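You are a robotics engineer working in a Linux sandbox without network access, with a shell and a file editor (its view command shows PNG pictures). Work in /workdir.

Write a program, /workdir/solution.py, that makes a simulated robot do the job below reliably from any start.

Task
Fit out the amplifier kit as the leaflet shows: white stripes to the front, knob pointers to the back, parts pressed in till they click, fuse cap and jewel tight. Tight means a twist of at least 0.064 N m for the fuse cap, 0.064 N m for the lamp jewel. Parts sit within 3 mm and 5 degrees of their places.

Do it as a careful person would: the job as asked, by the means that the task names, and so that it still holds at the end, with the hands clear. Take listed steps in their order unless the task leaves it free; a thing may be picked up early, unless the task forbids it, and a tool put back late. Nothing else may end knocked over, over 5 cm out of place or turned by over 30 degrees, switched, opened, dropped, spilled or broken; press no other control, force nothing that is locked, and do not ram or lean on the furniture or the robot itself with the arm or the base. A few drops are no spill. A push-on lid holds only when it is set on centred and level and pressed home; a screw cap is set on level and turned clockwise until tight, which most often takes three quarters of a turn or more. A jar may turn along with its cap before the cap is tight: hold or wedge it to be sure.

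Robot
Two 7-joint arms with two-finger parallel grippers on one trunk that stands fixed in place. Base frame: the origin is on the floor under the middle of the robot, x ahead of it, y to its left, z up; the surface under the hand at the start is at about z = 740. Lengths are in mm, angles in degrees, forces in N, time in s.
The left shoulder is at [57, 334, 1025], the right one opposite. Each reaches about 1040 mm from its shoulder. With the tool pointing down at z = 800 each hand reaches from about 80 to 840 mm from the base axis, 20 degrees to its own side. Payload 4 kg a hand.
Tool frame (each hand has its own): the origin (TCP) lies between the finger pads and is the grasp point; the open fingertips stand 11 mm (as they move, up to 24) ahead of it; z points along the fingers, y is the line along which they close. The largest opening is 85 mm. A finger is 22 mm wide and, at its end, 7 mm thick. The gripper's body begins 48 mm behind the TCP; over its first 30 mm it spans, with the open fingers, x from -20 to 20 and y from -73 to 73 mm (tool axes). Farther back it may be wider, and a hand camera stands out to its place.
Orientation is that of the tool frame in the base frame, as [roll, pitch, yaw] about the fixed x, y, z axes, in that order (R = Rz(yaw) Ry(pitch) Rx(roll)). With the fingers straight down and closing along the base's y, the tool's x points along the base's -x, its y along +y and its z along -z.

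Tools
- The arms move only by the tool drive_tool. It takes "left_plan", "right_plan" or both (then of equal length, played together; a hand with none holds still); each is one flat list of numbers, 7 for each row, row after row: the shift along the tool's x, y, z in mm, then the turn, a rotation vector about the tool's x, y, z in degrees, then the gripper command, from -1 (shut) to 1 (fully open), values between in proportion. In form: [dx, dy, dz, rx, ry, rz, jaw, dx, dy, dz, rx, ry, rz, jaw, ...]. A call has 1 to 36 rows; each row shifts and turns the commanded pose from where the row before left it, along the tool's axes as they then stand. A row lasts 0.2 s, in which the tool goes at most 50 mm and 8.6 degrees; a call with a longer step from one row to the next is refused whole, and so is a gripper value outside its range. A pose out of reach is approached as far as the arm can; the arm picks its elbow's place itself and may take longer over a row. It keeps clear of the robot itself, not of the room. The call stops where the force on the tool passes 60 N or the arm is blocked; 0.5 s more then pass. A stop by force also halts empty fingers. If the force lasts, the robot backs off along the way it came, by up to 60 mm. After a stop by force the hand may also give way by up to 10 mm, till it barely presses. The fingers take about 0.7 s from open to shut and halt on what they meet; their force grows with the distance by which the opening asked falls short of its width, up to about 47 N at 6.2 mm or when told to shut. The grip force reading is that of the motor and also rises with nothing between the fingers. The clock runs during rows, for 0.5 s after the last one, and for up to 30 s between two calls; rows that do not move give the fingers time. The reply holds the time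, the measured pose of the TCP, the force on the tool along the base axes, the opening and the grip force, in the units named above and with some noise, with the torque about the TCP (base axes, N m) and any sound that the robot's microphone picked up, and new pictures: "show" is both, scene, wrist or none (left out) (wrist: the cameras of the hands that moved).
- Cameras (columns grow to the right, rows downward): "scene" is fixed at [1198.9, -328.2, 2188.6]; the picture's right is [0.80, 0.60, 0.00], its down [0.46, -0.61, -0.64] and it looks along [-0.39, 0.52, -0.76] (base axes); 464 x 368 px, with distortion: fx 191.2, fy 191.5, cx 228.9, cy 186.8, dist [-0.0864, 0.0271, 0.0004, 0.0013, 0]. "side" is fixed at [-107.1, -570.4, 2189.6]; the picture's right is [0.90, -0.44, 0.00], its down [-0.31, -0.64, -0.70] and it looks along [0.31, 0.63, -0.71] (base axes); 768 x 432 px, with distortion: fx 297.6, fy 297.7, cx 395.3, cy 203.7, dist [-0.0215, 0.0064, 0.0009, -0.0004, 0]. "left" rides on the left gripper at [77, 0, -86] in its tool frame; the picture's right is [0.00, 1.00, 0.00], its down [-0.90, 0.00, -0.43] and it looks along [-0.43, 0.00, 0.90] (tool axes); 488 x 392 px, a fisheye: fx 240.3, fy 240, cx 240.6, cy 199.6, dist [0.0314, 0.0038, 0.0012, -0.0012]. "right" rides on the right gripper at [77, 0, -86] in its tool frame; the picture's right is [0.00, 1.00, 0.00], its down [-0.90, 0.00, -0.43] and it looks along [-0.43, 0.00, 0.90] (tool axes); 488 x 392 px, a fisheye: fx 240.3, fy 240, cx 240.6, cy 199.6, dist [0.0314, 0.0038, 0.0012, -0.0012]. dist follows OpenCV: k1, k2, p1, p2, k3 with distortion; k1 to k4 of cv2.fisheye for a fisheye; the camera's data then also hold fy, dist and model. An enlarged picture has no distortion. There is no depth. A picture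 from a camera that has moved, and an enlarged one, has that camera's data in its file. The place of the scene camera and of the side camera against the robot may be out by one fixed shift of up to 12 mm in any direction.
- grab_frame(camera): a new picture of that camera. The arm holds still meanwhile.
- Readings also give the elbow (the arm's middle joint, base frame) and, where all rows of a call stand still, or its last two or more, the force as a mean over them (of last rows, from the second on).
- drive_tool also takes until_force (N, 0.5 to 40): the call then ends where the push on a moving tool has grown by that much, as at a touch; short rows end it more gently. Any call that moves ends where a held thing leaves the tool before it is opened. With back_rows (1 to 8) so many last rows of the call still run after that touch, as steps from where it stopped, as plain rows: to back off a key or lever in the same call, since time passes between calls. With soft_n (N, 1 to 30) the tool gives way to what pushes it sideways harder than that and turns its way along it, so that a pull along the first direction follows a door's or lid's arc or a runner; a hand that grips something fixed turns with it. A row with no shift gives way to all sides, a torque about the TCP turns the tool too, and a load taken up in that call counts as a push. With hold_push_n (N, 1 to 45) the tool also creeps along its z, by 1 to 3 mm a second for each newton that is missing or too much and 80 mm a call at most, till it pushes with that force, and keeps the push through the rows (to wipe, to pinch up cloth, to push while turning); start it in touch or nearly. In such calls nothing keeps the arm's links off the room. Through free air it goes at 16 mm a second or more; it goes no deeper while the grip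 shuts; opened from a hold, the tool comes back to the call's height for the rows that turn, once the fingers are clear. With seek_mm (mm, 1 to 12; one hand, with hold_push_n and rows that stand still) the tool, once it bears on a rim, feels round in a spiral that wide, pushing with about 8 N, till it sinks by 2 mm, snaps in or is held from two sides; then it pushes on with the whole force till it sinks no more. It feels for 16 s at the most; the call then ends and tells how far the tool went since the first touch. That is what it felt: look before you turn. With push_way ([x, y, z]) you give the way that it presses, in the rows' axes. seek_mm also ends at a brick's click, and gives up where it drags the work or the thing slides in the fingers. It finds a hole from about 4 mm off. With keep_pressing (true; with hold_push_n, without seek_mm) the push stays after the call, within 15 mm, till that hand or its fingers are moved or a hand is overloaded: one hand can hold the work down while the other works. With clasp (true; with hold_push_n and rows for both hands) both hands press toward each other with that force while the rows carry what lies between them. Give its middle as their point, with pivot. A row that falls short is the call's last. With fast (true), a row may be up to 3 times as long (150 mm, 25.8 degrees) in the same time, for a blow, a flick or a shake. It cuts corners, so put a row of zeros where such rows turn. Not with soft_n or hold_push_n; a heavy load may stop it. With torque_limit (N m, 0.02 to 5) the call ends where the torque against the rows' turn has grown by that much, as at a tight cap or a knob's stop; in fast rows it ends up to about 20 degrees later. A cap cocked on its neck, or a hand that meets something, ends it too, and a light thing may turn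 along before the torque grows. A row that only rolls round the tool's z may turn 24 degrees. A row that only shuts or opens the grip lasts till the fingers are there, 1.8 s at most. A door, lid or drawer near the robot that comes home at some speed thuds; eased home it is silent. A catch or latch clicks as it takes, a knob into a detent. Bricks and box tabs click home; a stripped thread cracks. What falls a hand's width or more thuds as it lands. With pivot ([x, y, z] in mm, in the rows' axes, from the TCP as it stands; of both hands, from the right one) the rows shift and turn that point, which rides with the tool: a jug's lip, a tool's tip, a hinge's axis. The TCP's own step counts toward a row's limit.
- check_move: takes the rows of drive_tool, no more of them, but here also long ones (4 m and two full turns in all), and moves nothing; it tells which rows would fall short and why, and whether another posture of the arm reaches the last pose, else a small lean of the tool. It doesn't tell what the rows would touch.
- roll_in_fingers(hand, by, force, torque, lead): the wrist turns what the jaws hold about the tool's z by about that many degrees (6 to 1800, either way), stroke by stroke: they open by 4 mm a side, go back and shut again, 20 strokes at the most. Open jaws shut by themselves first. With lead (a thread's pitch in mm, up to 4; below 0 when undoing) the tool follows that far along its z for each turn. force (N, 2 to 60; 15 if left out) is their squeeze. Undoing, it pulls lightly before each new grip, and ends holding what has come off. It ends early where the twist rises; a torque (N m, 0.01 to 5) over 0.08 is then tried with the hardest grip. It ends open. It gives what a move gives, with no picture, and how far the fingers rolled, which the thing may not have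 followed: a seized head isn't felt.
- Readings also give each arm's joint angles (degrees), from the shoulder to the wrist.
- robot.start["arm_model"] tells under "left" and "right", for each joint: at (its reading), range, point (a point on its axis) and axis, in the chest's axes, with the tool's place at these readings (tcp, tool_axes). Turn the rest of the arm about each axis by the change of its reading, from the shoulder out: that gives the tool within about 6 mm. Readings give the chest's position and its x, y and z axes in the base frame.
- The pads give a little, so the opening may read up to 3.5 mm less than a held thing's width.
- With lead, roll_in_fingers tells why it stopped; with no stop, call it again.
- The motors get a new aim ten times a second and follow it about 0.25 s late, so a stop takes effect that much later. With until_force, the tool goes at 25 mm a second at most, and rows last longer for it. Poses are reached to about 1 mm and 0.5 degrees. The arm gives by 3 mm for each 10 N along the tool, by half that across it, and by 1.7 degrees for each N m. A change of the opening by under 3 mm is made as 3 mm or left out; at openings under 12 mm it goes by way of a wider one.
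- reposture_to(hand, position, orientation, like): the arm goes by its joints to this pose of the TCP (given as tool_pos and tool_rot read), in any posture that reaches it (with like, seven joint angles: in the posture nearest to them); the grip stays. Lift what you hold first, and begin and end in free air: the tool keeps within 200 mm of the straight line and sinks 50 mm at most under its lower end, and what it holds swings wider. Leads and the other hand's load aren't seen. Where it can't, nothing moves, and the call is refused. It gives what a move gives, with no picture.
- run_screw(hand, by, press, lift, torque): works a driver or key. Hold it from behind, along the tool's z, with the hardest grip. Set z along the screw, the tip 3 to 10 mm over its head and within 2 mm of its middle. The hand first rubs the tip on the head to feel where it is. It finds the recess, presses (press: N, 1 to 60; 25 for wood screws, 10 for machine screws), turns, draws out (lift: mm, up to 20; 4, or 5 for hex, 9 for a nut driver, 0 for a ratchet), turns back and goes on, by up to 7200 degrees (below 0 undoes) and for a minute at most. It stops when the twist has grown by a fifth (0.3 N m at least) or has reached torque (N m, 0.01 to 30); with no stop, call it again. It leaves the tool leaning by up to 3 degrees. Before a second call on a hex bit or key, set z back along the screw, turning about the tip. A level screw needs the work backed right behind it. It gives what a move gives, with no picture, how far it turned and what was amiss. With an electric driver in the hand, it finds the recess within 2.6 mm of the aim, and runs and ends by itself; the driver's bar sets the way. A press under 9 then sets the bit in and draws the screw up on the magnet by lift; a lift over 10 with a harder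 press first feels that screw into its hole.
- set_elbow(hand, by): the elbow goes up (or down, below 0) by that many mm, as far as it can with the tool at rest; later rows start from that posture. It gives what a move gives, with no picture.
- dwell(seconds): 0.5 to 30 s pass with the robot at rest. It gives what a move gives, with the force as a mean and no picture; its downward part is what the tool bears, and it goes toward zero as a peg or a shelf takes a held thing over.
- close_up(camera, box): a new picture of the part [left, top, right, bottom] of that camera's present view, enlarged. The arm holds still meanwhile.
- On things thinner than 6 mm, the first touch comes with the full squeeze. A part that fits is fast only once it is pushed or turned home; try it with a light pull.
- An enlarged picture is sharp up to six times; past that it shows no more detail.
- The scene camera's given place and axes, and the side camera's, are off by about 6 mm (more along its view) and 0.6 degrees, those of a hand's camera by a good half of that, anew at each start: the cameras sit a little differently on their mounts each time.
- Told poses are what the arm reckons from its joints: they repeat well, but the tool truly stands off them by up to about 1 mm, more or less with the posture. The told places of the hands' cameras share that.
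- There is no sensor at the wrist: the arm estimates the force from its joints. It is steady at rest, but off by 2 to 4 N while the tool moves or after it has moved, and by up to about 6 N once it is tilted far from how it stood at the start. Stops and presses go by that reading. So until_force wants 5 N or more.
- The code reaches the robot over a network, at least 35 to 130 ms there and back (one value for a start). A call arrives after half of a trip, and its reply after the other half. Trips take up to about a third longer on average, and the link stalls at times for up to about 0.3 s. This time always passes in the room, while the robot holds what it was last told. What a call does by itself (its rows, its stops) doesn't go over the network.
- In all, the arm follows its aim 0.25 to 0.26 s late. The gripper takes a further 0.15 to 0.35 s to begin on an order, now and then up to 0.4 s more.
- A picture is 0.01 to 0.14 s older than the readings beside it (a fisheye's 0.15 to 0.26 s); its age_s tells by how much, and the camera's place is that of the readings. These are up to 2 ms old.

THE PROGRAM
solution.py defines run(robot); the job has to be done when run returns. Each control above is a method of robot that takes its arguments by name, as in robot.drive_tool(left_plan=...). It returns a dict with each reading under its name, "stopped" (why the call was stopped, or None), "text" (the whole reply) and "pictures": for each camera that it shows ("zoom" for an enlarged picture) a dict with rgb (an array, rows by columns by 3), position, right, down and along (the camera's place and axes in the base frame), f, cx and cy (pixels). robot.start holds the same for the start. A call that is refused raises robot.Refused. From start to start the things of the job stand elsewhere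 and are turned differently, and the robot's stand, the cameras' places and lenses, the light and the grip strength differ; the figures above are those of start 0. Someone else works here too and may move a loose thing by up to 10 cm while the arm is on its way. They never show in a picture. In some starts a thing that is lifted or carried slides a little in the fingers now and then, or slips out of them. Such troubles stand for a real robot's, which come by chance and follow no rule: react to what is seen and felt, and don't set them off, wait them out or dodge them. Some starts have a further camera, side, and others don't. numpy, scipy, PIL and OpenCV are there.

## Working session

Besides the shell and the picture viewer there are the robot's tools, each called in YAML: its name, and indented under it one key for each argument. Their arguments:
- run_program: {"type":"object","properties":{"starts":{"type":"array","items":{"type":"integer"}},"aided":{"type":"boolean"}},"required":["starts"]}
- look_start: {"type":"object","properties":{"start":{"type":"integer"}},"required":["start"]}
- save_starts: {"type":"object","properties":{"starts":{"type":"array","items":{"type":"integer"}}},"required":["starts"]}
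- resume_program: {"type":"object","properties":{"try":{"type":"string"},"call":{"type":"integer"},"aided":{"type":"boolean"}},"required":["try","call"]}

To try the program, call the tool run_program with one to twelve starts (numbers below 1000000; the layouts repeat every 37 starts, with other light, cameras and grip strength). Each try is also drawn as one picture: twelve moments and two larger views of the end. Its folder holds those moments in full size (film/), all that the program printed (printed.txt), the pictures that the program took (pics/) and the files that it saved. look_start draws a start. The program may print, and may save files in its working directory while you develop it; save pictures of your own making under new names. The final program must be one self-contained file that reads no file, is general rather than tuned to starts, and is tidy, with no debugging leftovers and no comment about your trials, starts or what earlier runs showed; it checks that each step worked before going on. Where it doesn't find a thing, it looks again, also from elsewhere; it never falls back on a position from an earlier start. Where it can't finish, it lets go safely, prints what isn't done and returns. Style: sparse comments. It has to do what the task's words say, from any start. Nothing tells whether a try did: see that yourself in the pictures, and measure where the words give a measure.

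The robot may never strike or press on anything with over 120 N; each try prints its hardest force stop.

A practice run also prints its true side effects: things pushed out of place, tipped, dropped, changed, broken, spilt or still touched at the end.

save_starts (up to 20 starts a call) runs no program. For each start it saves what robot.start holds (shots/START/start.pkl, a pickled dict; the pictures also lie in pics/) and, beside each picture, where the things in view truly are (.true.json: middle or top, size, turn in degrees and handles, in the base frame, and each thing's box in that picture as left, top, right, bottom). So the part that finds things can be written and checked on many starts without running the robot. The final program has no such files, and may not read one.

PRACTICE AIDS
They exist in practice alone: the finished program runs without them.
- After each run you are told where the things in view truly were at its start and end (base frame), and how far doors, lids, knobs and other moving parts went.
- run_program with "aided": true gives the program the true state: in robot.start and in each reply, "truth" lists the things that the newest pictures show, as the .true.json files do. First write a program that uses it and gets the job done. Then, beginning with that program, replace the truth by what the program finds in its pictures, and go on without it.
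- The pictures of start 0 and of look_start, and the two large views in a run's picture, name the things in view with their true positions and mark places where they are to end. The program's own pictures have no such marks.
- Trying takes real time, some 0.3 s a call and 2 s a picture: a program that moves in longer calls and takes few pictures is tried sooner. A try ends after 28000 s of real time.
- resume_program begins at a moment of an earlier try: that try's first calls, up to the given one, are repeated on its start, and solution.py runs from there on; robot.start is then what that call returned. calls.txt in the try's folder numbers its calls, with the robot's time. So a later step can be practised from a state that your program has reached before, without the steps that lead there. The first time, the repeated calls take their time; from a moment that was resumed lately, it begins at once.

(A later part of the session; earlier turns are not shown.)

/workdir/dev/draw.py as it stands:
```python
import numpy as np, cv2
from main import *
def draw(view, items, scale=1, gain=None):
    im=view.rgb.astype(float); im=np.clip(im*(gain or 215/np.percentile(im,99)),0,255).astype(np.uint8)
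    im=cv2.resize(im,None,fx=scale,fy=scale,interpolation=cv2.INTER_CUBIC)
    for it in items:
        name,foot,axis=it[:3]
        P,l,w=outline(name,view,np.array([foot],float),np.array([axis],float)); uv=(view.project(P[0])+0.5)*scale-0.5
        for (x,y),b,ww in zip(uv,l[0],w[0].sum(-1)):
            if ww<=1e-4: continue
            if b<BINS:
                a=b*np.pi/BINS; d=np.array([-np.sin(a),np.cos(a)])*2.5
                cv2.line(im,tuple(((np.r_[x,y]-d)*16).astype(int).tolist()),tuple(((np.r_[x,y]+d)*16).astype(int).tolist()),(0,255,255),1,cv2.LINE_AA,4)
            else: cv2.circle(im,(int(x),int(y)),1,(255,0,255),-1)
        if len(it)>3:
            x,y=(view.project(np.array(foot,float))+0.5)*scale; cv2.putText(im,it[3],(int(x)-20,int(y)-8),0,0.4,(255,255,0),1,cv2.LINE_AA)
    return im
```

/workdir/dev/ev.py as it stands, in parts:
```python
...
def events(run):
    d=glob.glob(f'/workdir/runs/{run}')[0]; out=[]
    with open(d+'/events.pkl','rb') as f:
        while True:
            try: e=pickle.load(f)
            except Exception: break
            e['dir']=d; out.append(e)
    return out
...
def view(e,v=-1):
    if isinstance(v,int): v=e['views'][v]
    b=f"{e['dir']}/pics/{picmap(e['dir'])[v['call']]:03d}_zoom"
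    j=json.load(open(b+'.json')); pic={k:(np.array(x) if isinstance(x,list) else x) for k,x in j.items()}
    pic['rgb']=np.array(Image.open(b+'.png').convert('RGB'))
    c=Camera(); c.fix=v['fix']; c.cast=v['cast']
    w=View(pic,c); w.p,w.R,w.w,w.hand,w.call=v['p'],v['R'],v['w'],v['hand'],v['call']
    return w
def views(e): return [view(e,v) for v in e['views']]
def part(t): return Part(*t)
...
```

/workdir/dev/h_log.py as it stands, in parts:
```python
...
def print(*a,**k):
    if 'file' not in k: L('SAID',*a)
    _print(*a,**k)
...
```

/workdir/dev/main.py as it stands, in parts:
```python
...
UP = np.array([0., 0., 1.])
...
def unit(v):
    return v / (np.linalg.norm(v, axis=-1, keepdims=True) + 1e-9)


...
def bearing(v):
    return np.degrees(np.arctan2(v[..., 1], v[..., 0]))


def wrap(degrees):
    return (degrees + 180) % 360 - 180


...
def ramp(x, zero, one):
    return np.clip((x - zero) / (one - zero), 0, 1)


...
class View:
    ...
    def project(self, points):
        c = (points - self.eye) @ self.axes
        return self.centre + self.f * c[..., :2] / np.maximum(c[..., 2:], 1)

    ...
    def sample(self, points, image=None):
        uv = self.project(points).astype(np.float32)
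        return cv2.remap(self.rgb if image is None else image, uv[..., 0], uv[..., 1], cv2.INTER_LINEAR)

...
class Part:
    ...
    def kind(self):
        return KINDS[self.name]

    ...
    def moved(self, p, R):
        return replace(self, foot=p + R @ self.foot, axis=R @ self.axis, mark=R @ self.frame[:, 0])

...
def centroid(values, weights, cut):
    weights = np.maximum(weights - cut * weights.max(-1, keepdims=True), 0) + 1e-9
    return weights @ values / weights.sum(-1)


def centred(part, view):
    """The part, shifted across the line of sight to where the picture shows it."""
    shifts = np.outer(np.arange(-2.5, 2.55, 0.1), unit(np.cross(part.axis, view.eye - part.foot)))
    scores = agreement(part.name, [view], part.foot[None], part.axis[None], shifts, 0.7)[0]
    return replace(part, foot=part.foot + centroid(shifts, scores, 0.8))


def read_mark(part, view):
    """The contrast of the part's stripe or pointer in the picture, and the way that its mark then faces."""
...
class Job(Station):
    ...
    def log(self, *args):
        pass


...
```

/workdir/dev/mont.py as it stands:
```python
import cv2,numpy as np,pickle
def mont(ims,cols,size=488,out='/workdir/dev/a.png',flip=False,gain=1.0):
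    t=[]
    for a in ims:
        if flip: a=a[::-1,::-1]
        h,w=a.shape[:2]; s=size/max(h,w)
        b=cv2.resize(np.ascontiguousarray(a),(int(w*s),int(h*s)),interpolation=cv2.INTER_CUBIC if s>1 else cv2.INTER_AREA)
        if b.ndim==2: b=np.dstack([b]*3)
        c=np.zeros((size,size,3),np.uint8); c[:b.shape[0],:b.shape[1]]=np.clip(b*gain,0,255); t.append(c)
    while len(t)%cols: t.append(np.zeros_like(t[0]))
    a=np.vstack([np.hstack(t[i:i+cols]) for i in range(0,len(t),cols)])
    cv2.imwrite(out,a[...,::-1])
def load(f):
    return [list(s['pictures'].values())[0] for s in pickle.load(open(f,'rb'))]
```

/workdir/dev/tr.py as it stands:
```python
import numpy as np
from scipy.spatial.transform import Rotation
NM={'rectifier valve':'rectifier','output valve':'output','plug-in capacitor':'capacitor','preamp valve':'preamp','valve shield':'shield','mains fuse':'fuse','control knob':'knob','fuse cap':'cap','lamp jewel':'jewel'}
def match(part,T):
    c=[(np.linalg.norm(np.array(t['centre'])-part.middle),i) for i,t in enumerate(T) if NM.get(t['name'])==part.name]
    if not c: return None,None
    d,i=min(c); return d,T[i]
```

```bash
cd /workdir; sed -n 1,62p runs/030_start18/log.txt | cut -c1-170
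```

```text
 148  230.2  search ['preamp'] 16
 156  257.4  examine preamp 0.98->1.38 [539.7 351.  754.4] [ 0.02 -1.   -0.03] err [-0.3  0.   0.4] tilt 92/92
 167  281.7  examine preamp 0.91->1.29 [538.9 490.  754.4] [ 0.08 -1.   -0.03] err [-0.1 -0.   0.4] tilt 92/92
 167  281.7 survey [579. 145.]173 [660. 414.]0 [ 665. -246.]6 missing [] pre:1.25 fus:1.20 out:1.17 rec:1.06 out:1.06 pre:1.00 cap:0.99 cap:0.95 shi:1.10 cap:1.07 jew:1.0
 167  281.7 LEG rectifier [726. 414. 798.] L [ 0. 20. 68.] spin 0.0 cost 0 ('rectifier', -72, 64) 206
 173  289.6   reach rectifier 1.45 moved [-0.1  0.2  0. ] err [ 0.4 -0.3  0.5] tilt 0/0 dyaw -2
 178  297.3   took w 42.4
 183  309.0   hold w 42.0 was err [ 0.1 -0.4 -0.7] tilt 4/0 dyaw -7 | turned 3.8
 184  309.0   aim [0.09 0.21] fresh 5 err [ 0.1 -0.4 -0.7] tilt 4/0 dyaw -3
 187  314.5    drive until=8 [643.1  73.1 881.3] F [ 0.  -0.2  0.5] w 42.0  the force on the tool changed by as much as w
 190  318.2   probe 8.0 [-0.35  0.87 -0.24]
 191  324.0    drive hold_=10 seek_=3 [640.4  74.2 870.4] F [0.9 0.  1. ] w 42.0  it sank and bears again, or is held from two 
 192  326.2    drive hold_=4 [640.4  74.2 870.2] F [0.6 0.  3.2] w 42.0  
 192  326.2   set_in True off [-3.7  1.6  2.3]
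 193  326.2   hold w 42.0 was err [ 0.4 -1.   0.2] tilt 3/1 dyaw -3 | turned -3.0
 195  329.9    drive hold_=25 [642.1  74.  867.7] F [-1.3  1.5 23.6] w 42.0 snap 
 196  332.1    drive hold_=5 [643.   73.9 867.2] F [ 7.  -1.8  3.3] w 42.0  
 204  342.3  mark rectifier (-72, 64) 1 err [-0.4  0.  -0.2] tilt 0/0 dyaw -1 wanted -6.2
 204  342.3 FASTEN ('rectifier', -72, 64) True
 207  345.2   reach rectifier 0.61 moved [ 0.3 -1.   0. ] err [-0.1 -1.  -0.2] tilt 0/0 dyaw -1
 211  353.2 SAID rectifier: the fingers met something on the way down
 211  353.2 RECOVER
 219  367.6  examine rectifier 0.00->0.48 [642.6  72.9 849.8] [0. 0. 1.] err [-0.4 -0.1 -0.2] tilt 0/0
 233  394.8  search ['rectifier'] 2
 292  468.4  search ['rectifier'] 12
 304  497.3  examine rectifier 0.67->0.15 [ 869.3 -574.2  760. ] [-0.97  0.24  0.1 ] no truth
 317  519.7  examine rectifier 0.55->0.28 [ 387.5 -603.3  760. ] [0.17 0.98 0.1 ] no truth
 330  541.0  examine rectifier 0.53->0.16 [ 529.1 -560.3  760. ] [-0.99 -0.03  0.1 ] no truth
 346  569.5  examine rectifier 0.44->0.49 [643.3  73.3 848. ] [0. 0. 1.] err [ 0.3  0.3 -2. ] tilt 0/0
 361  602.8  examine rectifier 0.36->0.19 [ 802.7 -556.   792. ] [0. 0. 1.] no truth
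 378  625.2  search ['rectifier'] 2
 449  718.4  search ['rectifier'] 12
 463  761.1  examine rectifier 0.71->0.21 [ 474.1 -572.9  760. ] [-0.99 -0.07  0.1 ] no truth
 475  775.8  examine rectifier 0.61->0.22 [ 856.7 -579.7  760. ] [0.97 0.21 0.1 ] no truth
 487  789.0  examine rectifier 0.40->0.18 [ 793.1 -604.9  792. ] [0. 0. 1.] no truth
 487  789.0 SAID rectifier: none is to be seen
 487  789.0 RECOVER
 504  811.5  search ['rectifier'] 2
 581  901.9  search ['rectifier'] 12
 593  934.0  examine rectifier 0.56->0.22 [ 772.9 -564.1  760. ] [0.99 0.05 0.1 ] no truth
 606  955.2  examine rectifier 0.50->0.17 [ 426.8 -635.7  760. ] [1.   0.02 0.09] no truth
 624  988.9  examine rectifier 0.43->0.55 [643.1  73.5 848. ] [0. 0. 1.] err [ 0.1  0.5 -2. ] tilt 0/0
 624  988.9 SAID rectifier: none is to be seen
 624  988.9 RECOVER
 635 1014.5  search ['rectifier'] 2
 702 1095.4  search ['rectifier'] 12
 711 1125.9  examine rectifier 0.62->0.23 [ 762. -566.  760.] [0.99 0.08 0.1 ] no truth
 726 1151.3  examine rectifier 0.61->0.60 [643.5  73.3 848. ] [0. 0. 1.] err [ 0.5  0.3 -2. ] tilt 0/0
 746 1192.4  examine rectifier 0.61->0.22 [ 422.3 -593.3  760. ] [0.3  0.95 0.09] no truth
 757 1219.7  examine rectifier 0.40->0.16 [ 422.8 -612.5  792. ] [0. 0. 1.] no truth
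 757 1219.7 SAID rectifier: none is to be seen
 757 1219.7 RECOVER
 771 1238.4  search ['rectifier'] 2
 843 1322.4  search ['rectifier'] 12
 852 1355.7  examine rectifier 0.60->0.27 [ 860.9 -587.6  760. ] [0.25 0.96 0.09] no truth
 867 1384.7  examine rectifier 0.58->0.24 [ 434.2 -611.6  760. ] [0.07 0.99 0.1 ] no truth
 885 1413.9  examine rectifier 0.41->0.62 [643.   73.5 848. ] [0. 0. 1.] err [ 0.   0.5 -2. ] tilt 0/0
 903 1449.3  examine rectifier 0.40->0.22 [ 752.5 -561.3  792. ] [0. 0. 1.] no truth
 917 1475.5  examine rectifier 0.36->0.14 [ 779.6 -593.   792. ] [0. 0. 1.] no truth
 925 1495.4  examine rectifier 0.35->0.16 [ 681.5 -591.8  792. ] [0. 0. 1.] no truth
 925 1495.4 SAID rectifier: none is to be seen
 925 1495.4 RECOVER
```

```bash
cd /workdir; sed -n 205,213p runs/030_start18/calls.txt | cut -c1-330; ls runs/030_start18 ; for s in 31 4 7 30; do echo == $s; grep -B6 -A1 "SAID" runs/030_start$s/log.txt | grep -v -E "stroke|no grip|none is|RECOVER" | cut -c1-160 | head -42; done
```

```text
205 342.8 s check_move
206 345.2 s drive_tool
207 345.4 s close_up
208 346.7 s drive_tool
209 347.9 s drive_tool
210 349.2 s drive_tool
211 353.2 s drive_tool
212 355.2 s drive_tool
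213 355.4 s check_move
calls.txt
events.pkl
film
film.png
log.txt
pics
printed.txt
solution.py
== 31
 586  933.7 DONE ('preamp', 30, -4)
 586  933.7 DRAG preamp [488. 449. 754.] L [-90.    -4.35  50.  ] spin 190.0 cost 70 stop [475. 517. 755.] [-0.06 -1.   -0.03] 994
 592  946.4   reach preamp 1.54 moved [0.5 1.5 0. ] err [-0.1  0.6  0.4] tilt 92/92
 611  975.7  examine preamp 0.00->1.31 [473.9 474.9 754.4] [ 0.01 -1.   -0.03] err [-0.1  0.9  0.4] tilt 92/92
 611  975.7 LEG preamp [474. 475. 754.] L [-72.     4.35  50.  ] spin 180.0 cost 22 stop [544. 350. 746.] [0. 0. 1.] 1039
 615  987.7   reach preamp 1.56 moved [ 0.  -0.8  0. ] err [-0.1  0.1  0.4] tilt 92/92
 619  994.1 SAID preamp: the fingers met something on the way down
--
 826 1351.7    drive hold_=25 [604.3  -5.5 878.1] F [-4.9 -6.1 25. ] w 36.5  
 827 1353.8    drive hold_=35 [603.2  -3.2 859.3] F [-7.  -4.9 34.7] w 35.5 snap 
 828 1356.0    drive hold_=5 [603.2  -3.3 859.3] F [-0.4 -0.3  4.7] w 35.5  
 830 1359.2 DONE ('shield', 90, -4)
 830 1359.2 LEG fuse [ 592. -193.  762.] R [20.    6.11 27.  ] spin 340.0 cost 40 ('fuse', -162, -70) 1520
 836 1369.6   reach fuse 0.75 moved [-5.8  4.3  0. ] err [-6.1  3.4 -0. ] tilt 0/0
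 836 1369.6 SAID fuse: it is not where it was
== 4
 786 1336.4  examine shield 0.84->0.54 [ 398.4 -494.6  780. ] [0. 0. 1.] err [-1.6 -0.6  0. ] tilt 180/0
 854 1415.5  search ['shield'] 12
 868 1457.4  examine shield 0.89->0.68 [ 398.4 -493.6  780. ] [-0. -0. -1.] err [-1.6  0.4  0. ] tilt 180/180
 887 1489.2  examine shield 0.73->0.34 [778.8 -57.  758.5] [-0.  1.  0.] no truth
 899 1510.5  examine shield 0.71->0.39 [ 783.  -221.   758.5] [-0.01  1.    0.  ] no truth
 911 1531.7  examine shield 0.65->0.29 [781.5  91.  758.5] [-0.07 -1.    0.  ] no truth
--
1078 1819.3  examine shield 0.64->0.27 [ 783.2 -118.4  758.5] [0. 1. 0.] no truth
1090 1833.6  search ['shield'] 2
1157 1911.1  search ['shield'] 12
1171 1957.6  examine shield 1.03->0.68 [ 398.7 -494.1  780. ] [-0. -0. -1.] err [-1.3 -0.1  0. ] tilt 180/180
1184 1981.2  examine shield 0.66->0.21 [ 783.2 -219.2  758.5] [0. 1. 0.] no truth
1206 2016.7  examine shield 0.65->0.37 [778.8 -63.6 758.5] [0. 1. 0.] no truth
--
1262 2137.9  examine shield 0.34->0.21 [ 519.7 -345.8  764.5] [0.02 1.   0.  ] no truth
1336 2229.4  search ['shield'] 12
1349 2264.8  examine shield 0.89->0.68 [ 398.7 -494.1  780. ] [-0. -0. -1.] err [-1.3 -0.1  0. ] tilt 180/180
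1366 2294.0  examine shield 0.68->0.52 [782.4 -29.  763.6] [ 0.07 -0.93 -0.36] no truth
1380 2319.9  examine shield 0.66->0.36 [ 782.7 -224.   758.5] [0.01 1.   0.  ] no truth
1396 2346.7  examine shield 0.56->0.43 [783.9  90.8 758.5] [-0.02 -1.    0.  ] no truth
--
1441 2444.3  examine shield 0.72->0.68 [ 398.3 -494.2  780. ] [-0. -0. -1.] err [-1.7 -0.2  0. ] tilt 180/180
1511 2525.3  search ['shield'] 12
1525 2565.9  examine shield 1.01->0.65 [ 398.7 -494.4  780. ] [-0. -0. -1.] err [-1.3 -0.4  0. ] tilt 180/180
1542 2591.8  examine shield 0.69->0.37 [783.6 -58.8 758.5] [-0. -1.  0.] no truth
1559 2618.4  examine shield 0.66->0.29 [ 778.8 -226.4  758.5] [ 0. -1.  0.] no truth
1573 2642.4  examine shield 0.64->0.32 [779.4  89.6 758.5] [-0.01 -1.    0.  ] no truth
--
1617 2739.7  examine shield 0.73->0.59 [ 399.  -494.4  780. ] [0. 0. 1.] err [-1.  -0.4  0. ] tilt 180/0
1628 2766.4  examine shield 0.34->0.32 [ 531.6 -482.7  764.5] [-1.    0.01  0.  ] no truth
1711 2871.2  search ['shield'] 12
1728 2916.8  examine shield 0.69->0.38 [783.6  86.3 758.5] [ 0.01 -1.    0.  ] no truth
1745 2942.8  examine shield 0.69->0.45 [ 783.3 -224.   758.5] [0. 1. 0.] no truth
1759 2972.4  examine shield 0.59->0.67 [ 398.4 -493.8  780. ] [-0. -0. -1.] err [-1.6  0.2  0. ] tilt 180/180
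--
1784 3030.2  search ['shield'] 2
1798 3061.2  examine shield 0.88->0.83 [ 398.5 -493.7  780. ] [-0. -0. -1.] err [-1.5  0.3  0. ] tilt 180/180
1864 3138.2  search ['shield'] 12
1878 3179.7  examine shield 0.90->0.78 [ 398.3 -493.8  780. ] [-0. -0. -1.] err [-1.7  0.2  0. ] tilt 180/180
1896 3210.6  examine shield 0.65->0.37 [783.3 -61.2 758.5] [-0. -1.  0.] no truth
1910 3232.6  examine shield 0.59->0.29 [779.4  89.2 758.5] [ 0.01 -1.    0.  ] no truth
--
== 7
1400 2112.1    drive hold_=45 [638.6 -37.3 825.5] F [-18.  -11.7  46. ] w 19.5 snap 
1401 2114.3    drive hold_=5 [638.7 -37.4 825.5] F [-2.4 -2.9  4.4] w 19.5  
1409 2123.8  mark knob (30, -66) 1 no truth wanted -0.9
1409 2123.8 DONE ('knob', 30, -66)
1409 2123.8 LEG knob [ 710. -392.  755.] R [ 0.  9. 13.] spin 45.0 cost 9 ('knob', 90, -66) 2750
1415 2134.1   reach knob 0.06 moved [3.6 3.6 0. ] no truth
1415 2134.1 SAID knob: it is not where it was
== 30
 685 1050.4    drive hold_=5 [509.9  21.2 862.3] F [3.  5.5 6.5] w 36.4  
 687 1054.8 DONE ('shield', -30, -4)
 687 1054.8 LEG shield [ 704. -278.  786.] R [ 0. 20. 64.] spin 320.0 cost 2 ('shield', 30, -4) 1267
 693 1065.3   reach shield 1.68 moved [ 0.5 -0.1  0. ] err [0.1 0.9 0. ] tilt 0/0
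 698 1073.8   took w 36.7
 699 1075.2    drive [ 703.9 -277.3  875.6] F [1.5 0.8 0.7] w 0.0  the held thing left the tool; the commanded p
 699 1075.2 SAID shield: the right hand was stopped: stopped in row 5 (right hand): the held thing left the tool; the commanded pose is now the measured one
```

```bash
cd /workdir; grep -n -E "shield" runs/030_start4/log.txt | grep -v "no truth" | sed -n '1,22p' | cut -c1-170; echo; awk '$1>=3700' runs/030_start4/log.txt | grep -vE "stroke|no truth$" | head -5 >/dev/null; grep -n -E "LEG (fuse|cap |jewel)|SAID (cap|fuse|jewel|knob)|SCREW" runs/030_start4/log.txt | cut -c1-150
```

```text
2: 135  211.0  search ['output', 'preamp', 'shield'] 16
5: 174  297.7  examine shield 0.82->1.05 [ 720.9 -298.1  758.5] [ 0.1 -1.  -0. ] err [-1.1 -0.1  0.5] tilt 90/90
139: 631 1038.4 LEG shield [ 661. -403.  786.] R [ 0. 20. 64.] spin 325.0 cost 0 ('shield', -90, -4) 1129
140: 640 1056.5   reach shield 1.63 moved [ 1.9 -1.4  0. ] err [0.1 0.3 0. ] tilt 0/0
149: 665 1103.5 DONE ('shield', -90, -4)
150: 665 1103.5 LEG shield [ 595. -469.  786.] R [ 0. 20. 64.] spin 320.0 cost 2 ('shield', -30, -4) 1217
151: 671 1115.2   reach shield 1.66 moved [ 0.9 -1.1  0. ] err [0.1 0.2 0. ] tilt 0/0
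160: 692 1156.4 DONE ('shield', -30, -4)
161: 692 1156.4 LEG shield [ 661. -469.  786.] R [ 0. 20. 64.] spin 320.0 cost 2 ('shield', 30, -4) 1294
162: 698 1167.0   reach shield 1.59 moved [ 1.4 -1.5  0. ] err [0.1 0.2 0. ] tilt 0/0
171: 723 1213.6 DONE ('shield', 30, -4)
172: 723 1213.6 LEG shield [ 721. -298.  758.] R [-72.     5.55  64.  ] spin 175.0 cost 42 stop [ 400. -495.  740.] [0. 0. 1.] 1378
173: 730 1227.9   reach shield 1.11 moved [0.6 0.4 0. ] err [-0.5  0.3  0.5] tilt 90/90
177: 761 1282.1  examine shield 0.00->0.55 [ 397.3 -495.   780. ] [0. 0. 1.] err [-2.7 -1.   0. ] tilt 180/0
178: 772 1307.3  search ['shield'] 2
179: 786 1336.4  examine shield 0.84->0.54 [ 398.4 -494.6  780. ] [0. 0. 1.] err [-1.6 -0.6  0. ] tilt 180/0
180: 854 1415.5  search ['shield'] 12
181: 868 1457.4  examine shield 0.89->0.68 [ 398.4 -493.6  780. ] [-0. -0. -1.] err [-1.6  0.4  0. ] tilt 180/180
185: 911 1531.7 SAID shield: no grip reaches it
188: 940 1591.2  search ['shield'] 2
189: 950 1609.4  examine shield 0.91->0.60 [ 398.  -494.4  780. ] [0. 0. 1.] err [-2.  -0.4  0. ] tilt 180/0
190:1019 1697.1  search ['shield'] 12

269:2433 4129.2 LEG fuse [ 526. -331.  762.] R [ 0.  9. 27.] spin 15.0 cost 37 ('fuse', -162, -70) 3839
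271:2438 4138.2 SAID fuse: it is not where it was
292:2745 4641.6 LEG fuse [ 531. -336.  762.] R [-12.     7.37  27.  ] spin 130.0 cost 31 ('fuse', -162, -70) 4265
300:2776 4697.1 LEG cap [ 526. -420.  764.] R [ 0. 15. 27.] spin 330.0 cost 1 ('cap', -162, -70) 4321
310:2806 4759.1 SCREW ('cap', -162, -70)
313:2820 4785.0 SAID cap: the fingers met something on the way down
331:3050 5141.9 SAID cap: it is not where it was
359:3465 5755.1 SAID cap: none is to be seen
373:3672 6082.9 SAID cap: none is to be seen
383:3821 6332.1 SAID cap: none is to be seen
394:3997 6591.8 SAID cap: none is to be seen
406:4164 6825.4 SAID cap: none is to be seen
420:4388 7179.9 SAID cap: none is to be seen
422:4388 7179.9 LEG jewel [ 529. -466.  756.] R [ 0.   8.5 10. ] spin 0.0 cost 30 ('jewel', 162, -70) 6354
424:4400 7203.9 SAID jewel: it is not where it was
427:4413 7228.5 LEG jewel [ 532. -471.  756.] R [-4.    7.75 10.  ] spin 100.0 cost 31 ('jewel', 162, -70) 6385
433:4434 7266.9 SCREW ('jewel', 162, -70)
451:4537 7402.3 SAID knob: it is not where it was
469:4586 7487.8 SAID knob: it is not where it was
474:4604 7528.2 SAID knob: it is not where it was
513:4762 7798.0 SAID knob: it is not where it was
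```

View /workdir/runs/030_start4/film.png

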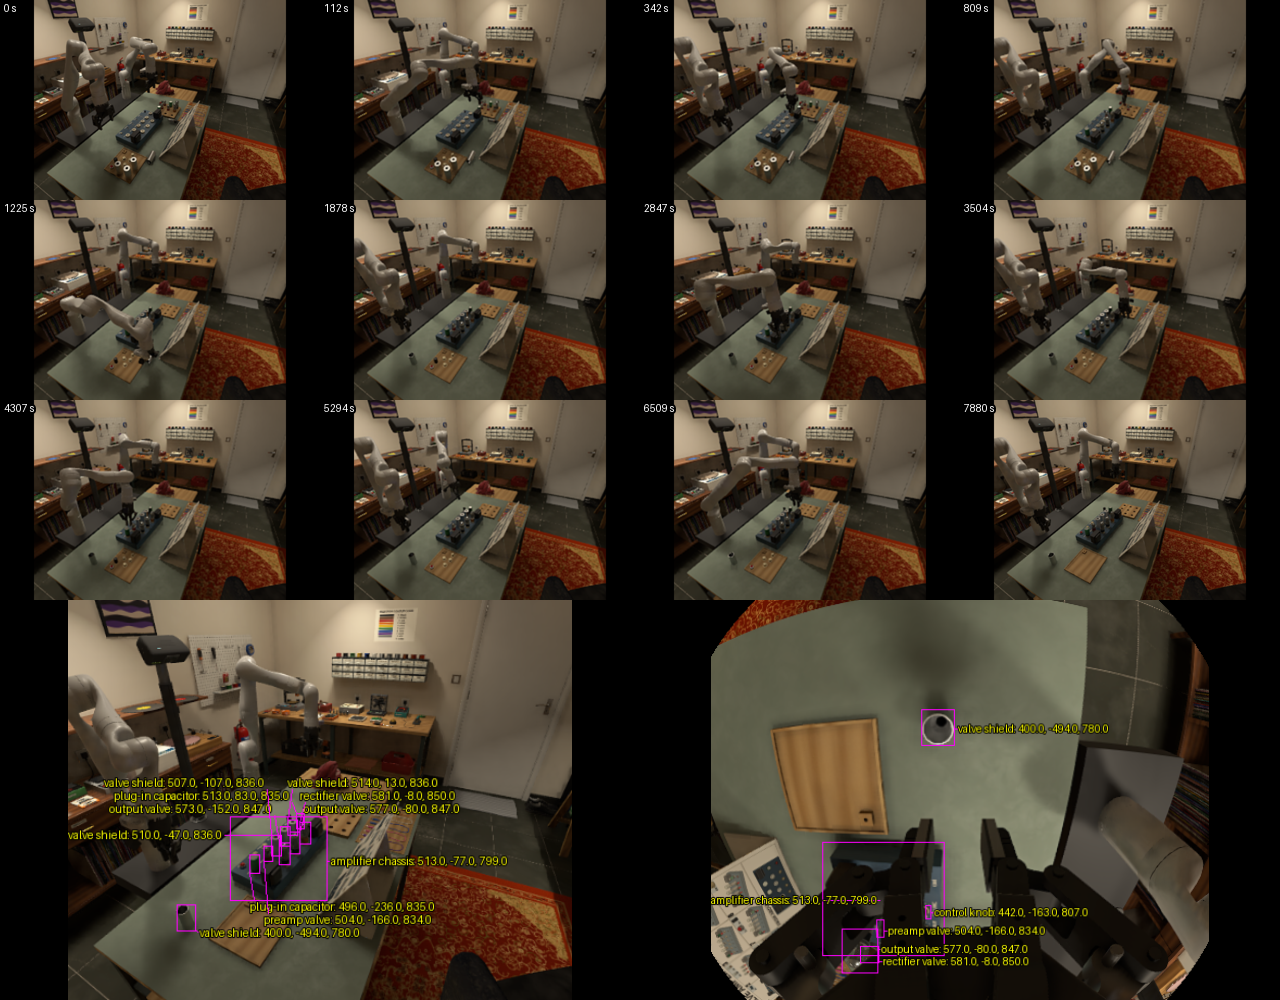

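```bash
cd /workdir; grep -h " mark .*wanted" runs/030_start*/log.txt | grep -v "no truth" | awk '{for(i=1;i<=NF;i++) if($i=="dyaw") print $4,$(i+1),$NF}' | sort | uniq -c | awk '{k=$2; d=$3; n[k]+=$1; s[k]+=$1*d*d; if (d*d>m[k]*m[k]) m[k]=d} END{for(k in n) print k,n[k],sqrt(s[k]/n[k]),m[k]}'; grep -c FASTEN runs/030_start*/log.txt | cut -d_ -f2 | tr '\n' ' '; grep -n -A12 "LEG preamp.*30, -4)" runs/030_start30/log.txt | sed -n '14,40p' | cut -c1-150;  grep -A12 "LEG shield.*, 30, -4)" runs/030_start30/log.txt | cut -c1-150 | tail -14;  python3 - <<'E'
import sys; sys.path.insert(0,'dev')
from ev import *
E=events('030_start4')
ims=[]
for e in E:
    if e['kind'] in('examine','reach') and e['call']<=870 and e['part'][0]=='shield' and (e['kind']=='examine' or e['call']==730):
        p=part(e['part'] if e['kind']=='examine' else e['fit'])
        for v in views(e): ims.append(v.rgb)
print(len(ims))
mont(ims[:8],4,400,gain=1.5)
E
```

```text
preamp 44 1.12815 -3
capacitor 17 0.594089 -1
rectifier 10 0.707107 -1
output 18 0.471405 -1
knob 12 0 
start18/log.txt:2 start22/log.txt:2 start25/log.txt:0 start30/log.txt:8 start31/log.txt:5 start4/log.txt:0 start6/log.txt:1 start7/log.txt:2 115- 486  734.1   reach preamp 1.17 moved [-0.6 -0.9  0. ] err [-0.5  0.5  0.5] tilt 0/0 dyaw 1
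116- 491  742.1   took w 26.8
117- 498  758.5   hold w 26.8 was err [-0.3  0.2  0.2] tilt 0/0 dyaw 3 | turned -3.5
118- 499  758.5   aim [-0.4   0.21] fresh 5 err [-0.3  0.2  0.2] tilt 0/0 dyaw -1
119- 504  767.1    drive until=8 [507.7 -37.9 863.3] F [-2.   0.7  1.5] w 26.8  the force on the tool changed by as much as w
120- 504  767.1   set_in True off [ 0.4 -0.1  0.9]
121- 505  767.1   hold w 26.8 was err [-0.1  1.1  0.2] tilt 0/0 dyaw -1 | turned -5.1
122- 507  770.5    drive hold_=25 [507.8 -37.9 862.3] F [-6.5  5.3 24.7] w 26.8 snap 
123- 508  772.7    drive hold_=5 [507.9 -37.8 862.3] F [-1.8  0.1  4.5] w 26.8  
124- 513  778.8  mark preamp (30, -4) 1 err [ 0.4  1.  -0.2] tilt 0/0 dyaw -1 wanted -4.7
125- 513  778.8 FASTEN ('preamp', 30, -4) True
126- 519  785.5   reach preamp 0.96 moved [0.2 0.1 0. ] err [ 0.6  1.1 -0.2] tilt 0/0 dyaw -1
 722 1104.2  examine shield 1.49->1.53 [ 705.  -277.3  786. ] [0. 0. 1.] err [-0.   0.7  0. ] tilt 0/0
 722 1104.2 LEG shield [ 693. -410.  786.] R [ 0. 20. 64.] spin 320.0 cost 2 ('shield', 30, -4) 1316
 728 1115.1   reach shield 1.64 moved [0.6 0.  0. ] err [0.6 1.  0. ] tilt 0/0
 733 1124.0   took w 36.7
 739 1135.8   aim [ 0.34 -0.13] fresh 3 err [ 0.4 -0.2 -0. ] tilt 0/0
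 742 1144.3    drive until=8 [508.9 -38.6 864.1] F [-0.5  0.   1.4] w 36.7  the force on the tool changed by as much as w
 742 1144.3   set_in True off [-0.1 -0.   1.5]
 743 1146.5    drive hold_=25 [509.  -38.1 863.8] F [-4.4 -4.4 24.2] w 36.7  
 744 1148.6    drive hold_=35 [508.7 -38.8 858.4] F [-8.6 -7.7 35.4] w 35.6 snap 
 745 1150.8    drive hold_=5 [508.7 -38.8 858.4] F [-3.  -1.4  5.4] w 35.6  
 747 1154.5 DONE ('shield', 30, -4)
 747 1154.5 LEG shield [ 705. -277.  786.] R [ 0. 20. 64.] spin 320.0 cost 2 ('shield', 90, -4) 1398
 751 1162.5   reach shield 1.71 moved [0.1 0.  0. ] err [0.1 0.7 0. ] tilt 0/0
 755 1169.8   took w 35.6
10
```

View /workdir/dev/a.png

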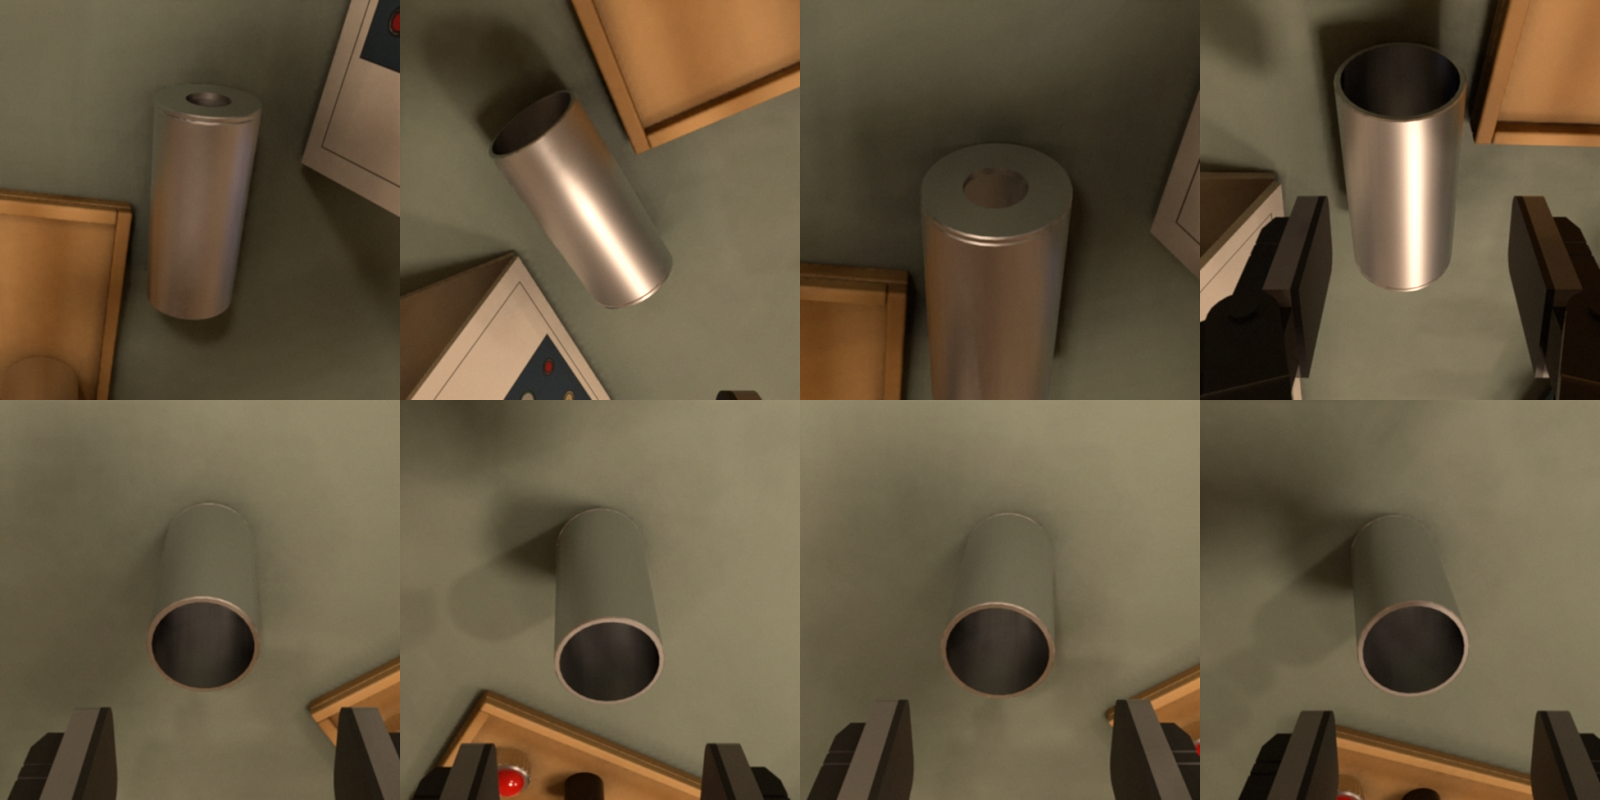

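```bash
cd /workdir; for s in 30 31 22 7; do echo == $s; grep -B1 -A7 FASTEN runs/030_start$s/log.txt | grep -E "mark|FASTEN|hold_=[234]|pop|SAID" | sed -E 's/ F \[.*\] w [0-9.]+//; s/err \[[^]]*\] tilt [0-9\/]+//; s/drive //; s/\[[^]]*\]//; s/^ *[0-9]+ +[0-9.]+ +//' | tr '\n' '|' | sed 's/|mark/\nmark/g' | cut -c1-200; echo; done; grep -h "hold w" runs/030_start*/log.txt | grep dyaw | sed -E 's/.*tilt ([0-9]+)\/([0-9]+) dyaw (-?[0-9]+) \| turned (.*)/\1 \2 \3 \4/' > /tmp/h.txt; python3 -c "
import numpy as np
a=np.loadtxt('/tmp/h.txt'); print(len(a)); e0=a[:,2]; e1=a[:,2]+a[:,3]
for k,m in (('first',slice(0,None,2)),('second',slice(1,None,2))): print(k,'before rms',e0[m].std().round(2),abs(e0[m]).max(),'after',e1[m].std().round(2),abs(e1[m]).max())"
```

```text
== 30
mark rectifier (-72, 64) 1  dyaw 0 wanted -4.7|FASTEN ('rectifier', -72, 64) True
mark rectifier (-72, 64) 1  dyaw -1 wanted -3.9|FASTEN ('rectifier', -72, 64) True|pop 
mark rectifier (-72, 64) 1  dyaw 0 wanted -0.9
mark output (72, 64) 1  dyaw -1 wanted -5.0|FASTEN ('output', 72, 64) True|pop |hold_=25  snap 
mark output (72, 64) 1  dyaw 0 wanted -2.8|FASTEN ('output', 72, 64) True
mark output (72, 64) 1  dyaw -0 wanted -2.4
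mark capacitor None 1  dyaw 1 
mark preamp (30, -4) 1  dyaw -1 wanted -4.7|FASTEN ('preamp', 30, -4) True
mark preamp (30, -4) 1  dyaw -2 wanted -3.0|FASTEN ('preamp', 30, -4) True
mark preamp (30, -4) 1  dyaw -0 wanted -5.4|FASTEN ('preamp', 30, -4) True
mark preamp (30, -4) 1  dyaw -1 wanted -4.8|FASTEN ('preamp', 30, -4) True
mark preamp (30, -4) 1  dyaw -2 wanted -3.8|

== 31
mark capacitor (160, -8) 1  dyaw 0 wanted -2.7|FASTEN ('capacitor', 160, -8) True
mark capacitor (160, -8) 1  dyaw -0 wanted -2.4
mark preamp None 2  dyaw 0 
mark preamp (-90, -4) 1  dyaw -0 wanted -3.0|FASTEN ('preamp', -90, -4) True
mark preamp (-90, -4) 1  dyaw -1 wanted -2.8|FASTEN ('preamp', -90, -4) True
mark preamp (-90, -4) 1  dyaw 0 wanted -3.6|FASTEN ('preamp', -90, -4) True
mark preamp (-90, -4) 1  dyaw 1 wanted -4.1
mark preamp (30, -4) 1  dyaw -0 wanted 2.7|FASTEN ('preamp', 30, -4) True
mark preamp (30, -4) 1  dyaw 0 wanted 2.4|

== 22
mark preamp (90, -4) 1  dyaw 2 wanted -3.3|FASTEN ('preamp', 90, -4) True
mark preamp (90, -4) 1  dyaw 1 wanted -3.0|FASTEN ('preamp', 90, -4) True
mark preamp (90, -4) 1  dyaw -2 wanted 0.0|

== 7
mark preamp (-30, -4) 1  dyaw -1 wanted 2.6|FASTEN ('preamp', -30, -4) True
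mark preamp (-30, -4) 1  dyaw -1 wanted 2.7|FASTEN ('preamp', -30, -4) True
mark preamp (-30, -4) 1  dyaw -0 wanted 2.1|

165
first before rms 1.84 9.0 after 1.32 6.0
second before rms 1.43 6.0 after 1.8 6.1
```

```bash
cd /workdir; cat dev/tr.py; cat > dev/t23.py <<'E'
from ev import *
import pickle
def near(e,p):
    c=[(np.linalg.norm(np.array(t['centre'])-p.middle),i) for i,t in enumerate(e['truth']) if NM.get(t['name'])==p.name]
    return e['truth'][min(c)[1]] if c and min(c)[0]<25 else None
def data(runs):
    out=[]
    for d in sorted(glob.glob('/workdir/runs/'+runs)):
        prev=None
        for e in events(d.split('/')[-1]):
            if e['kind']=='hold':
                v=view(e); p=part(e['held']).moved(v.p,v.R); tag='hover' if prev!='aim' else 'seated'
            elif e['kind']=='mark':
                v=view(e); p=part(e['part']); tag='home' if p.home else 'loose'
            if e['kind'] in ('hold','mark') and p.kind.plug and near(e,p): out.append((d[-7:],e['call'],tag,p,v,near(e,p)))
            prev=e['kind']
    return out
if __name__=='__main__':
    A=data('030_*'); rows=[]
    for d,c,tag,p,v,t in A:
        con,m=read_mark(p,v); aside=wrap(bearing(m)-bearing(v.eye-p.foot))
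        rows.append((wrap(bearing(m)-t['yaw']+90),con,aside))
    rows=np.array(rows); ok=(rows[:,1]>0.28)&(abs(rows[:,2])<28)
    for tag in ('hover','seated','home','loose'):
        for n in ('rectifier','output','capacitor','preamp'):
            m=np.array([a[2]==tag and a[3].name==n for a in A]); e=rows[m&ok,0]
            if len(e): print(tag,n,m.sum(),len(e),'rms',np.sqrt((e**2).mean()).round(2),'max',abs(e).max().round(1))
    ims=[]
    for k in np.argsort(-abs(rows[:,0])*ok)[:8]:
        d,c,tag,p,v,t=A[k]; print(d,c,tag,p.name,rows[k],t['tilt'])
        q=centred(p,v); im=draw(v,[(q.name,q.foot,q.axis)],2); u,w=(v.project(p.foot+25*UP)*2).astype(int); h=int(v.f*2*32/np.linalg.norm(v.eye-p.foot-25*UP))
        ims.append(im[max(w-h,0):w+h,max(u-h,0):u+h])
    mont(ims,4,400)
E
cd dev; python3 t23.py
```

```text
import numpy as np
from scipy.spatial.transform import Rotation
NM={'rectifier valve':'rectifier','output valve':'output','plug-in capacitor':'capacitor','preamp valve':'preamp','valve shield':'shield','mains fuse':'fuse','control knob':'knob','fuse cap':'cap','lamp jewel':'jewel'}
def match(part,T):
    c=[(np.linalg.norm(np.array(t['centre'])-part.middle),i) for i,t in enumerate(T) if NM.get(t['name'])==part.name]
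    if not c: return None,None
    d,i=min(c); return d,T[i]
hover rectifier 9 7 rms 1.35 max 3.2
hover output 15 12 rms 1.01 max 2.2
hover capacitor 16 15 rms 1.08 max 2.9
hover preamp 32 27 rms 1.22 max 3.1
seated rectifier 8 7 rms 2.89 max 6.1
seated output 15 12 rms 1.46 max 3.0
seated capacitor 16 15 rms 1.11 max 2.2
seated preamp 32 27 rms 1.86 max 5.7
home rectifier 10 10 rms 0.63 max 1.1
home output 18 18 rms 0.54 max 1.5
home capacitor 17 17 rms 0.5 max 1.0
home preamp 44 44 rms 1.09 max 3.4
loose rectifier 1 1 rms 0.25 max 0.2
loose output 3 2 rms 0.58 max 0.8
loose capacitor 5 4 rms 0.53 max 0.8
loose preamp 16 16 rms 0.83 max 2.2
start18 193 seated rectifier [-6.07  1.03  4.34] 3
start30 505 seated preamp [-5.69  1.08  7.65] 0
start30 156 seated rectifier [-4.33  1.06  3.8 ] 2
start30 434 seated preamp [-3.82  1.21 10.05] 0
start30 445 home preamp [-3.41  1.25  7.1 ] 0
start18 1489 seated preamp [-3.38  1.07  7.96] 0
start31 558 seated preamp [  3.18   0.84 -27.4 ] 1
start18 183 hover rectifier [-3.18  1.1   4.77] 4
```

View /workdir/dev/a.png

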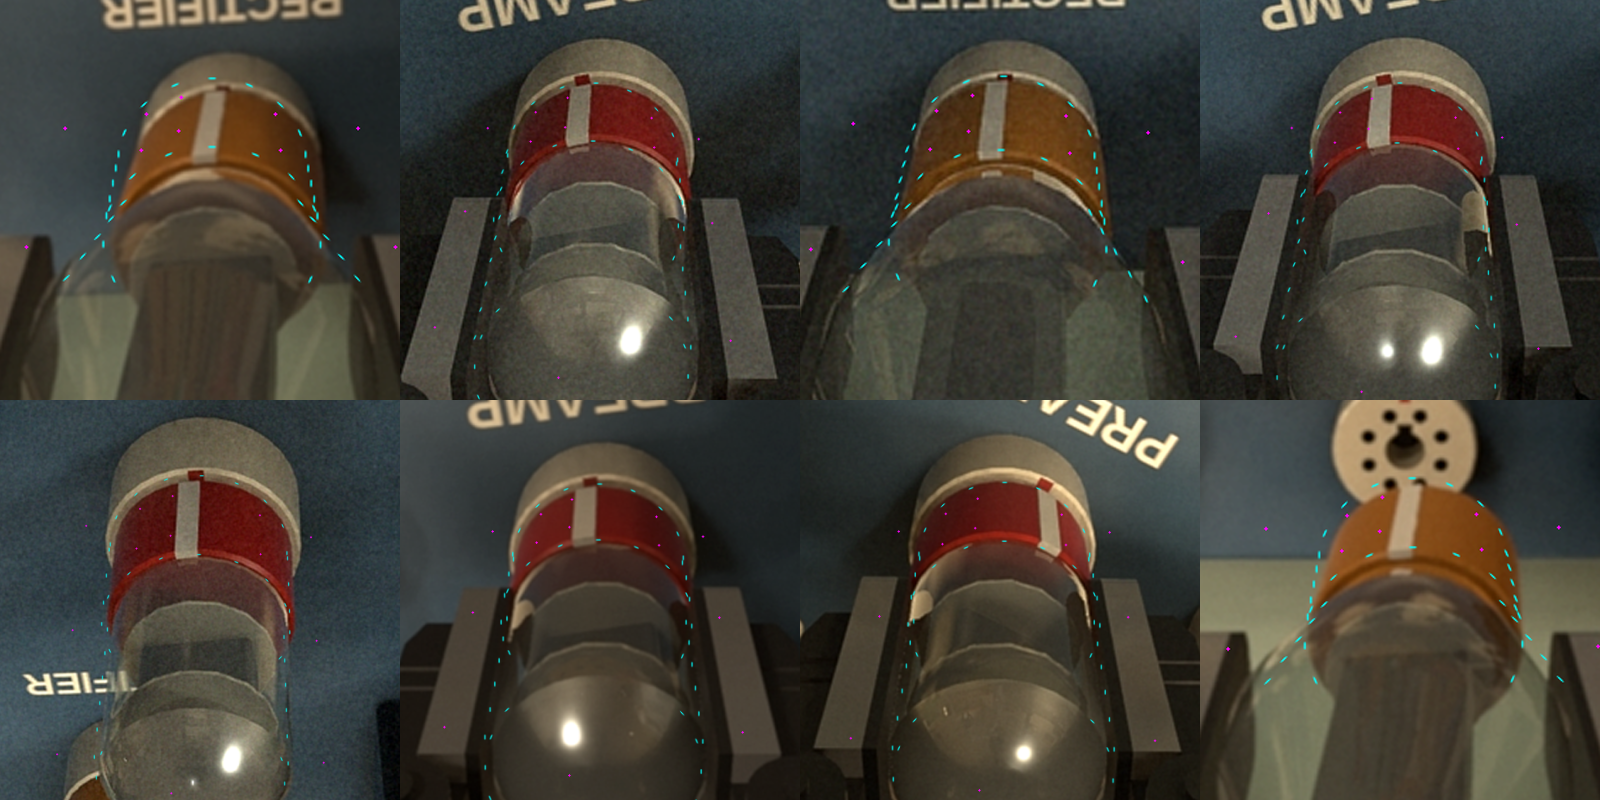

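```bash
cd /workdir/dev; cat > t24.py <<'E'
from t23 import *
import main
A=data('030_*')+data('026_*')
old=main.centred
def sym(lo,hi,inner,power,blur=1.1,outer=3.5):
    def centred(part,view):
        low,radius,high=part.kind.walls[0][:3]
        side=unit(np.cross(part.axis,view.eye-part.foot))
        across=np.arange(-radius-outer-3,radius+outer+3.05,0.1)
        pts=part.foot+np.arange(low+lo,high+hi,0.5)[:,None,None]*part.axis+across[:,None]*side
        logs=view.sample(pts,np.log(cv2.GaussianBlur(view.rgb.astype(np.float32),(0,0),blur)+12))
        g=np.linalg.norm(np.gradient(logs,axis=1),axis=-1)**power
        g=g*ramp(abs(across),radius-inner-2,radius-inner)
        g=g.astype(np.float32)
        m=cv2.matchTemplate(np.pad(g,((0,0),(60,60))),g[:,::-1].copy(),cv2.TM_CCORR)[0]
        sh=np.arange(-60,61)*0.05
        return replace(part,foot=part.foot+side*centroid(sh,m-m.min(),0.7))
    return centred
def ev(name,f):
    main.centred=f; rows=[]
    for d,c,tag,p,v,t in A:
        con,m=main.read_mark(p,v); rows.append((wrap(bearing(m)-t['yaw']+90),con,wrap(bearing(m)-bearing(v.eye-p.foot))))
    rows=np.array(rows); ok=(rows[:,1]>0.28)&(abs(rows[:,2])<28); s=name
    for tags in (('hover',),('seated',),('home','loose')):
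        s+=' |'
        for n in ('rectifier','output','capacitor','preamp'):
            e=rows[np.array([a[2] in tags and a[3].name==n for a in A])&ok,0]
            s+=f' {np.sqrt((e**2).mean()):.1f}/{abs(e).max():.1f}'
    print(s); return rows
if __name__=='__main__':
    print(len(A)); ev('old',old)
    for a in ((0,0,3,1),(0,0,3,2),(-6,0,3,1),(-10,6,6,1),(0,10,3,1),(-20,0,6,1),(-20,10,8,1),(-20,10,8,2),(-10,0,6,2)): ev(str(a),sym(*a))
E
python3 t24.py
```

```text
481
old | 1.4/3.2 1.3/3.7 1.1/2.9 1.9/5.1 | 2.2/6.1 1.2/3.0 1.1/2.2 2.3/7.6 | 0.6/1.1 0.6/1.5 0.5/1.0 1.0/3.4
(0, 0, 3, 1) | 0.9/2.6 3.0/7.7 1.1/2.8 1.3/3.7 | 1.4/4.6 0.6/1.7 24.1/122.9 1.1/3.3 | 0.3/0.6 0.4/0.8 0.5/1.0 0.3/1.0
(0, 0, 3, 2) | 0.9/1.8 4.1/8.0 1.6/4.8 1.5/3.8 | 1.3/4.0 2.1/7.3 24.6/122.8 2.7/8.1 | 0.4/0.9 0.4/0.9 0.4/1.0 0.4/1.0
(-6, 0, 3, 1) | 0.7/1.7 2.6/7.6 0.9/1.7 1.2/3.7 | 1.3/4.4 0.6/1.1 24.1/122.9 0.9/2.7 | 0.3/0.6 0.4/0.8 0.5/1.3 0.4/1.1
(-10, 6, 6, 1) | 1.6/5.9 2.0/7.3 1.0/1.8 1.3/3.6 | 1.4/4.7 0.5/1.0 24.2/123.1 0.9/2.2 | 0.3/0.6 0.4/1.0 0.4/0.9 0.4/1.1
(0, 10, 3, 1) | 2.8/10.2 2.2/7.0 1.0/2.6 1.4/3.6 | 2.7/8.7 0.9/2.3 24.2/123.0 1.3/3.3 | 0.3/0.6 0.4/0.9 0.4/0.9 0.4/1.2
(-20, 0, 6, 1) | 0.5/1.0 1.9/7.3 0.8/2.4 1.1/3.6 | 1.4/5.2 1.5/6.5 24.1/123.0 0.8/2.5 | 0.4/0.7 0.4/1.0 0.4/1.0 0.4/0.9
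(-20, 10, 8, 1) | 2.6/9.9 1.7/6.0 1.0/2.4 1.2/3.6 | 1.0/3.0 1.1/4.6 24.2/123.2 0.8/1.9 | 0.4/0.6 0.4/1.1 0.4/0.8 0.4/1.0
(-20, 10, 8, 2) | 2.9/10.4 3.3/7.6 1.1/2.6 1.6/3.7 | 0.8/2.1 1.7/7.1 24.1/122.9 2.3/6.5 | 0.4/0.6 2.6/12.0 1.5/7.4 0.4/0.9
(-10, 0, 6, 2) | 0.7/1.4 3.7/8.0 1.5/4.2 1.5/5.0 | 1.3/4.1 1.9/8.5 24.6/122.9 1.9/6.2 | 0.3/0.5 0.4/1.1 0.5/0.9 0.4/1.0
```

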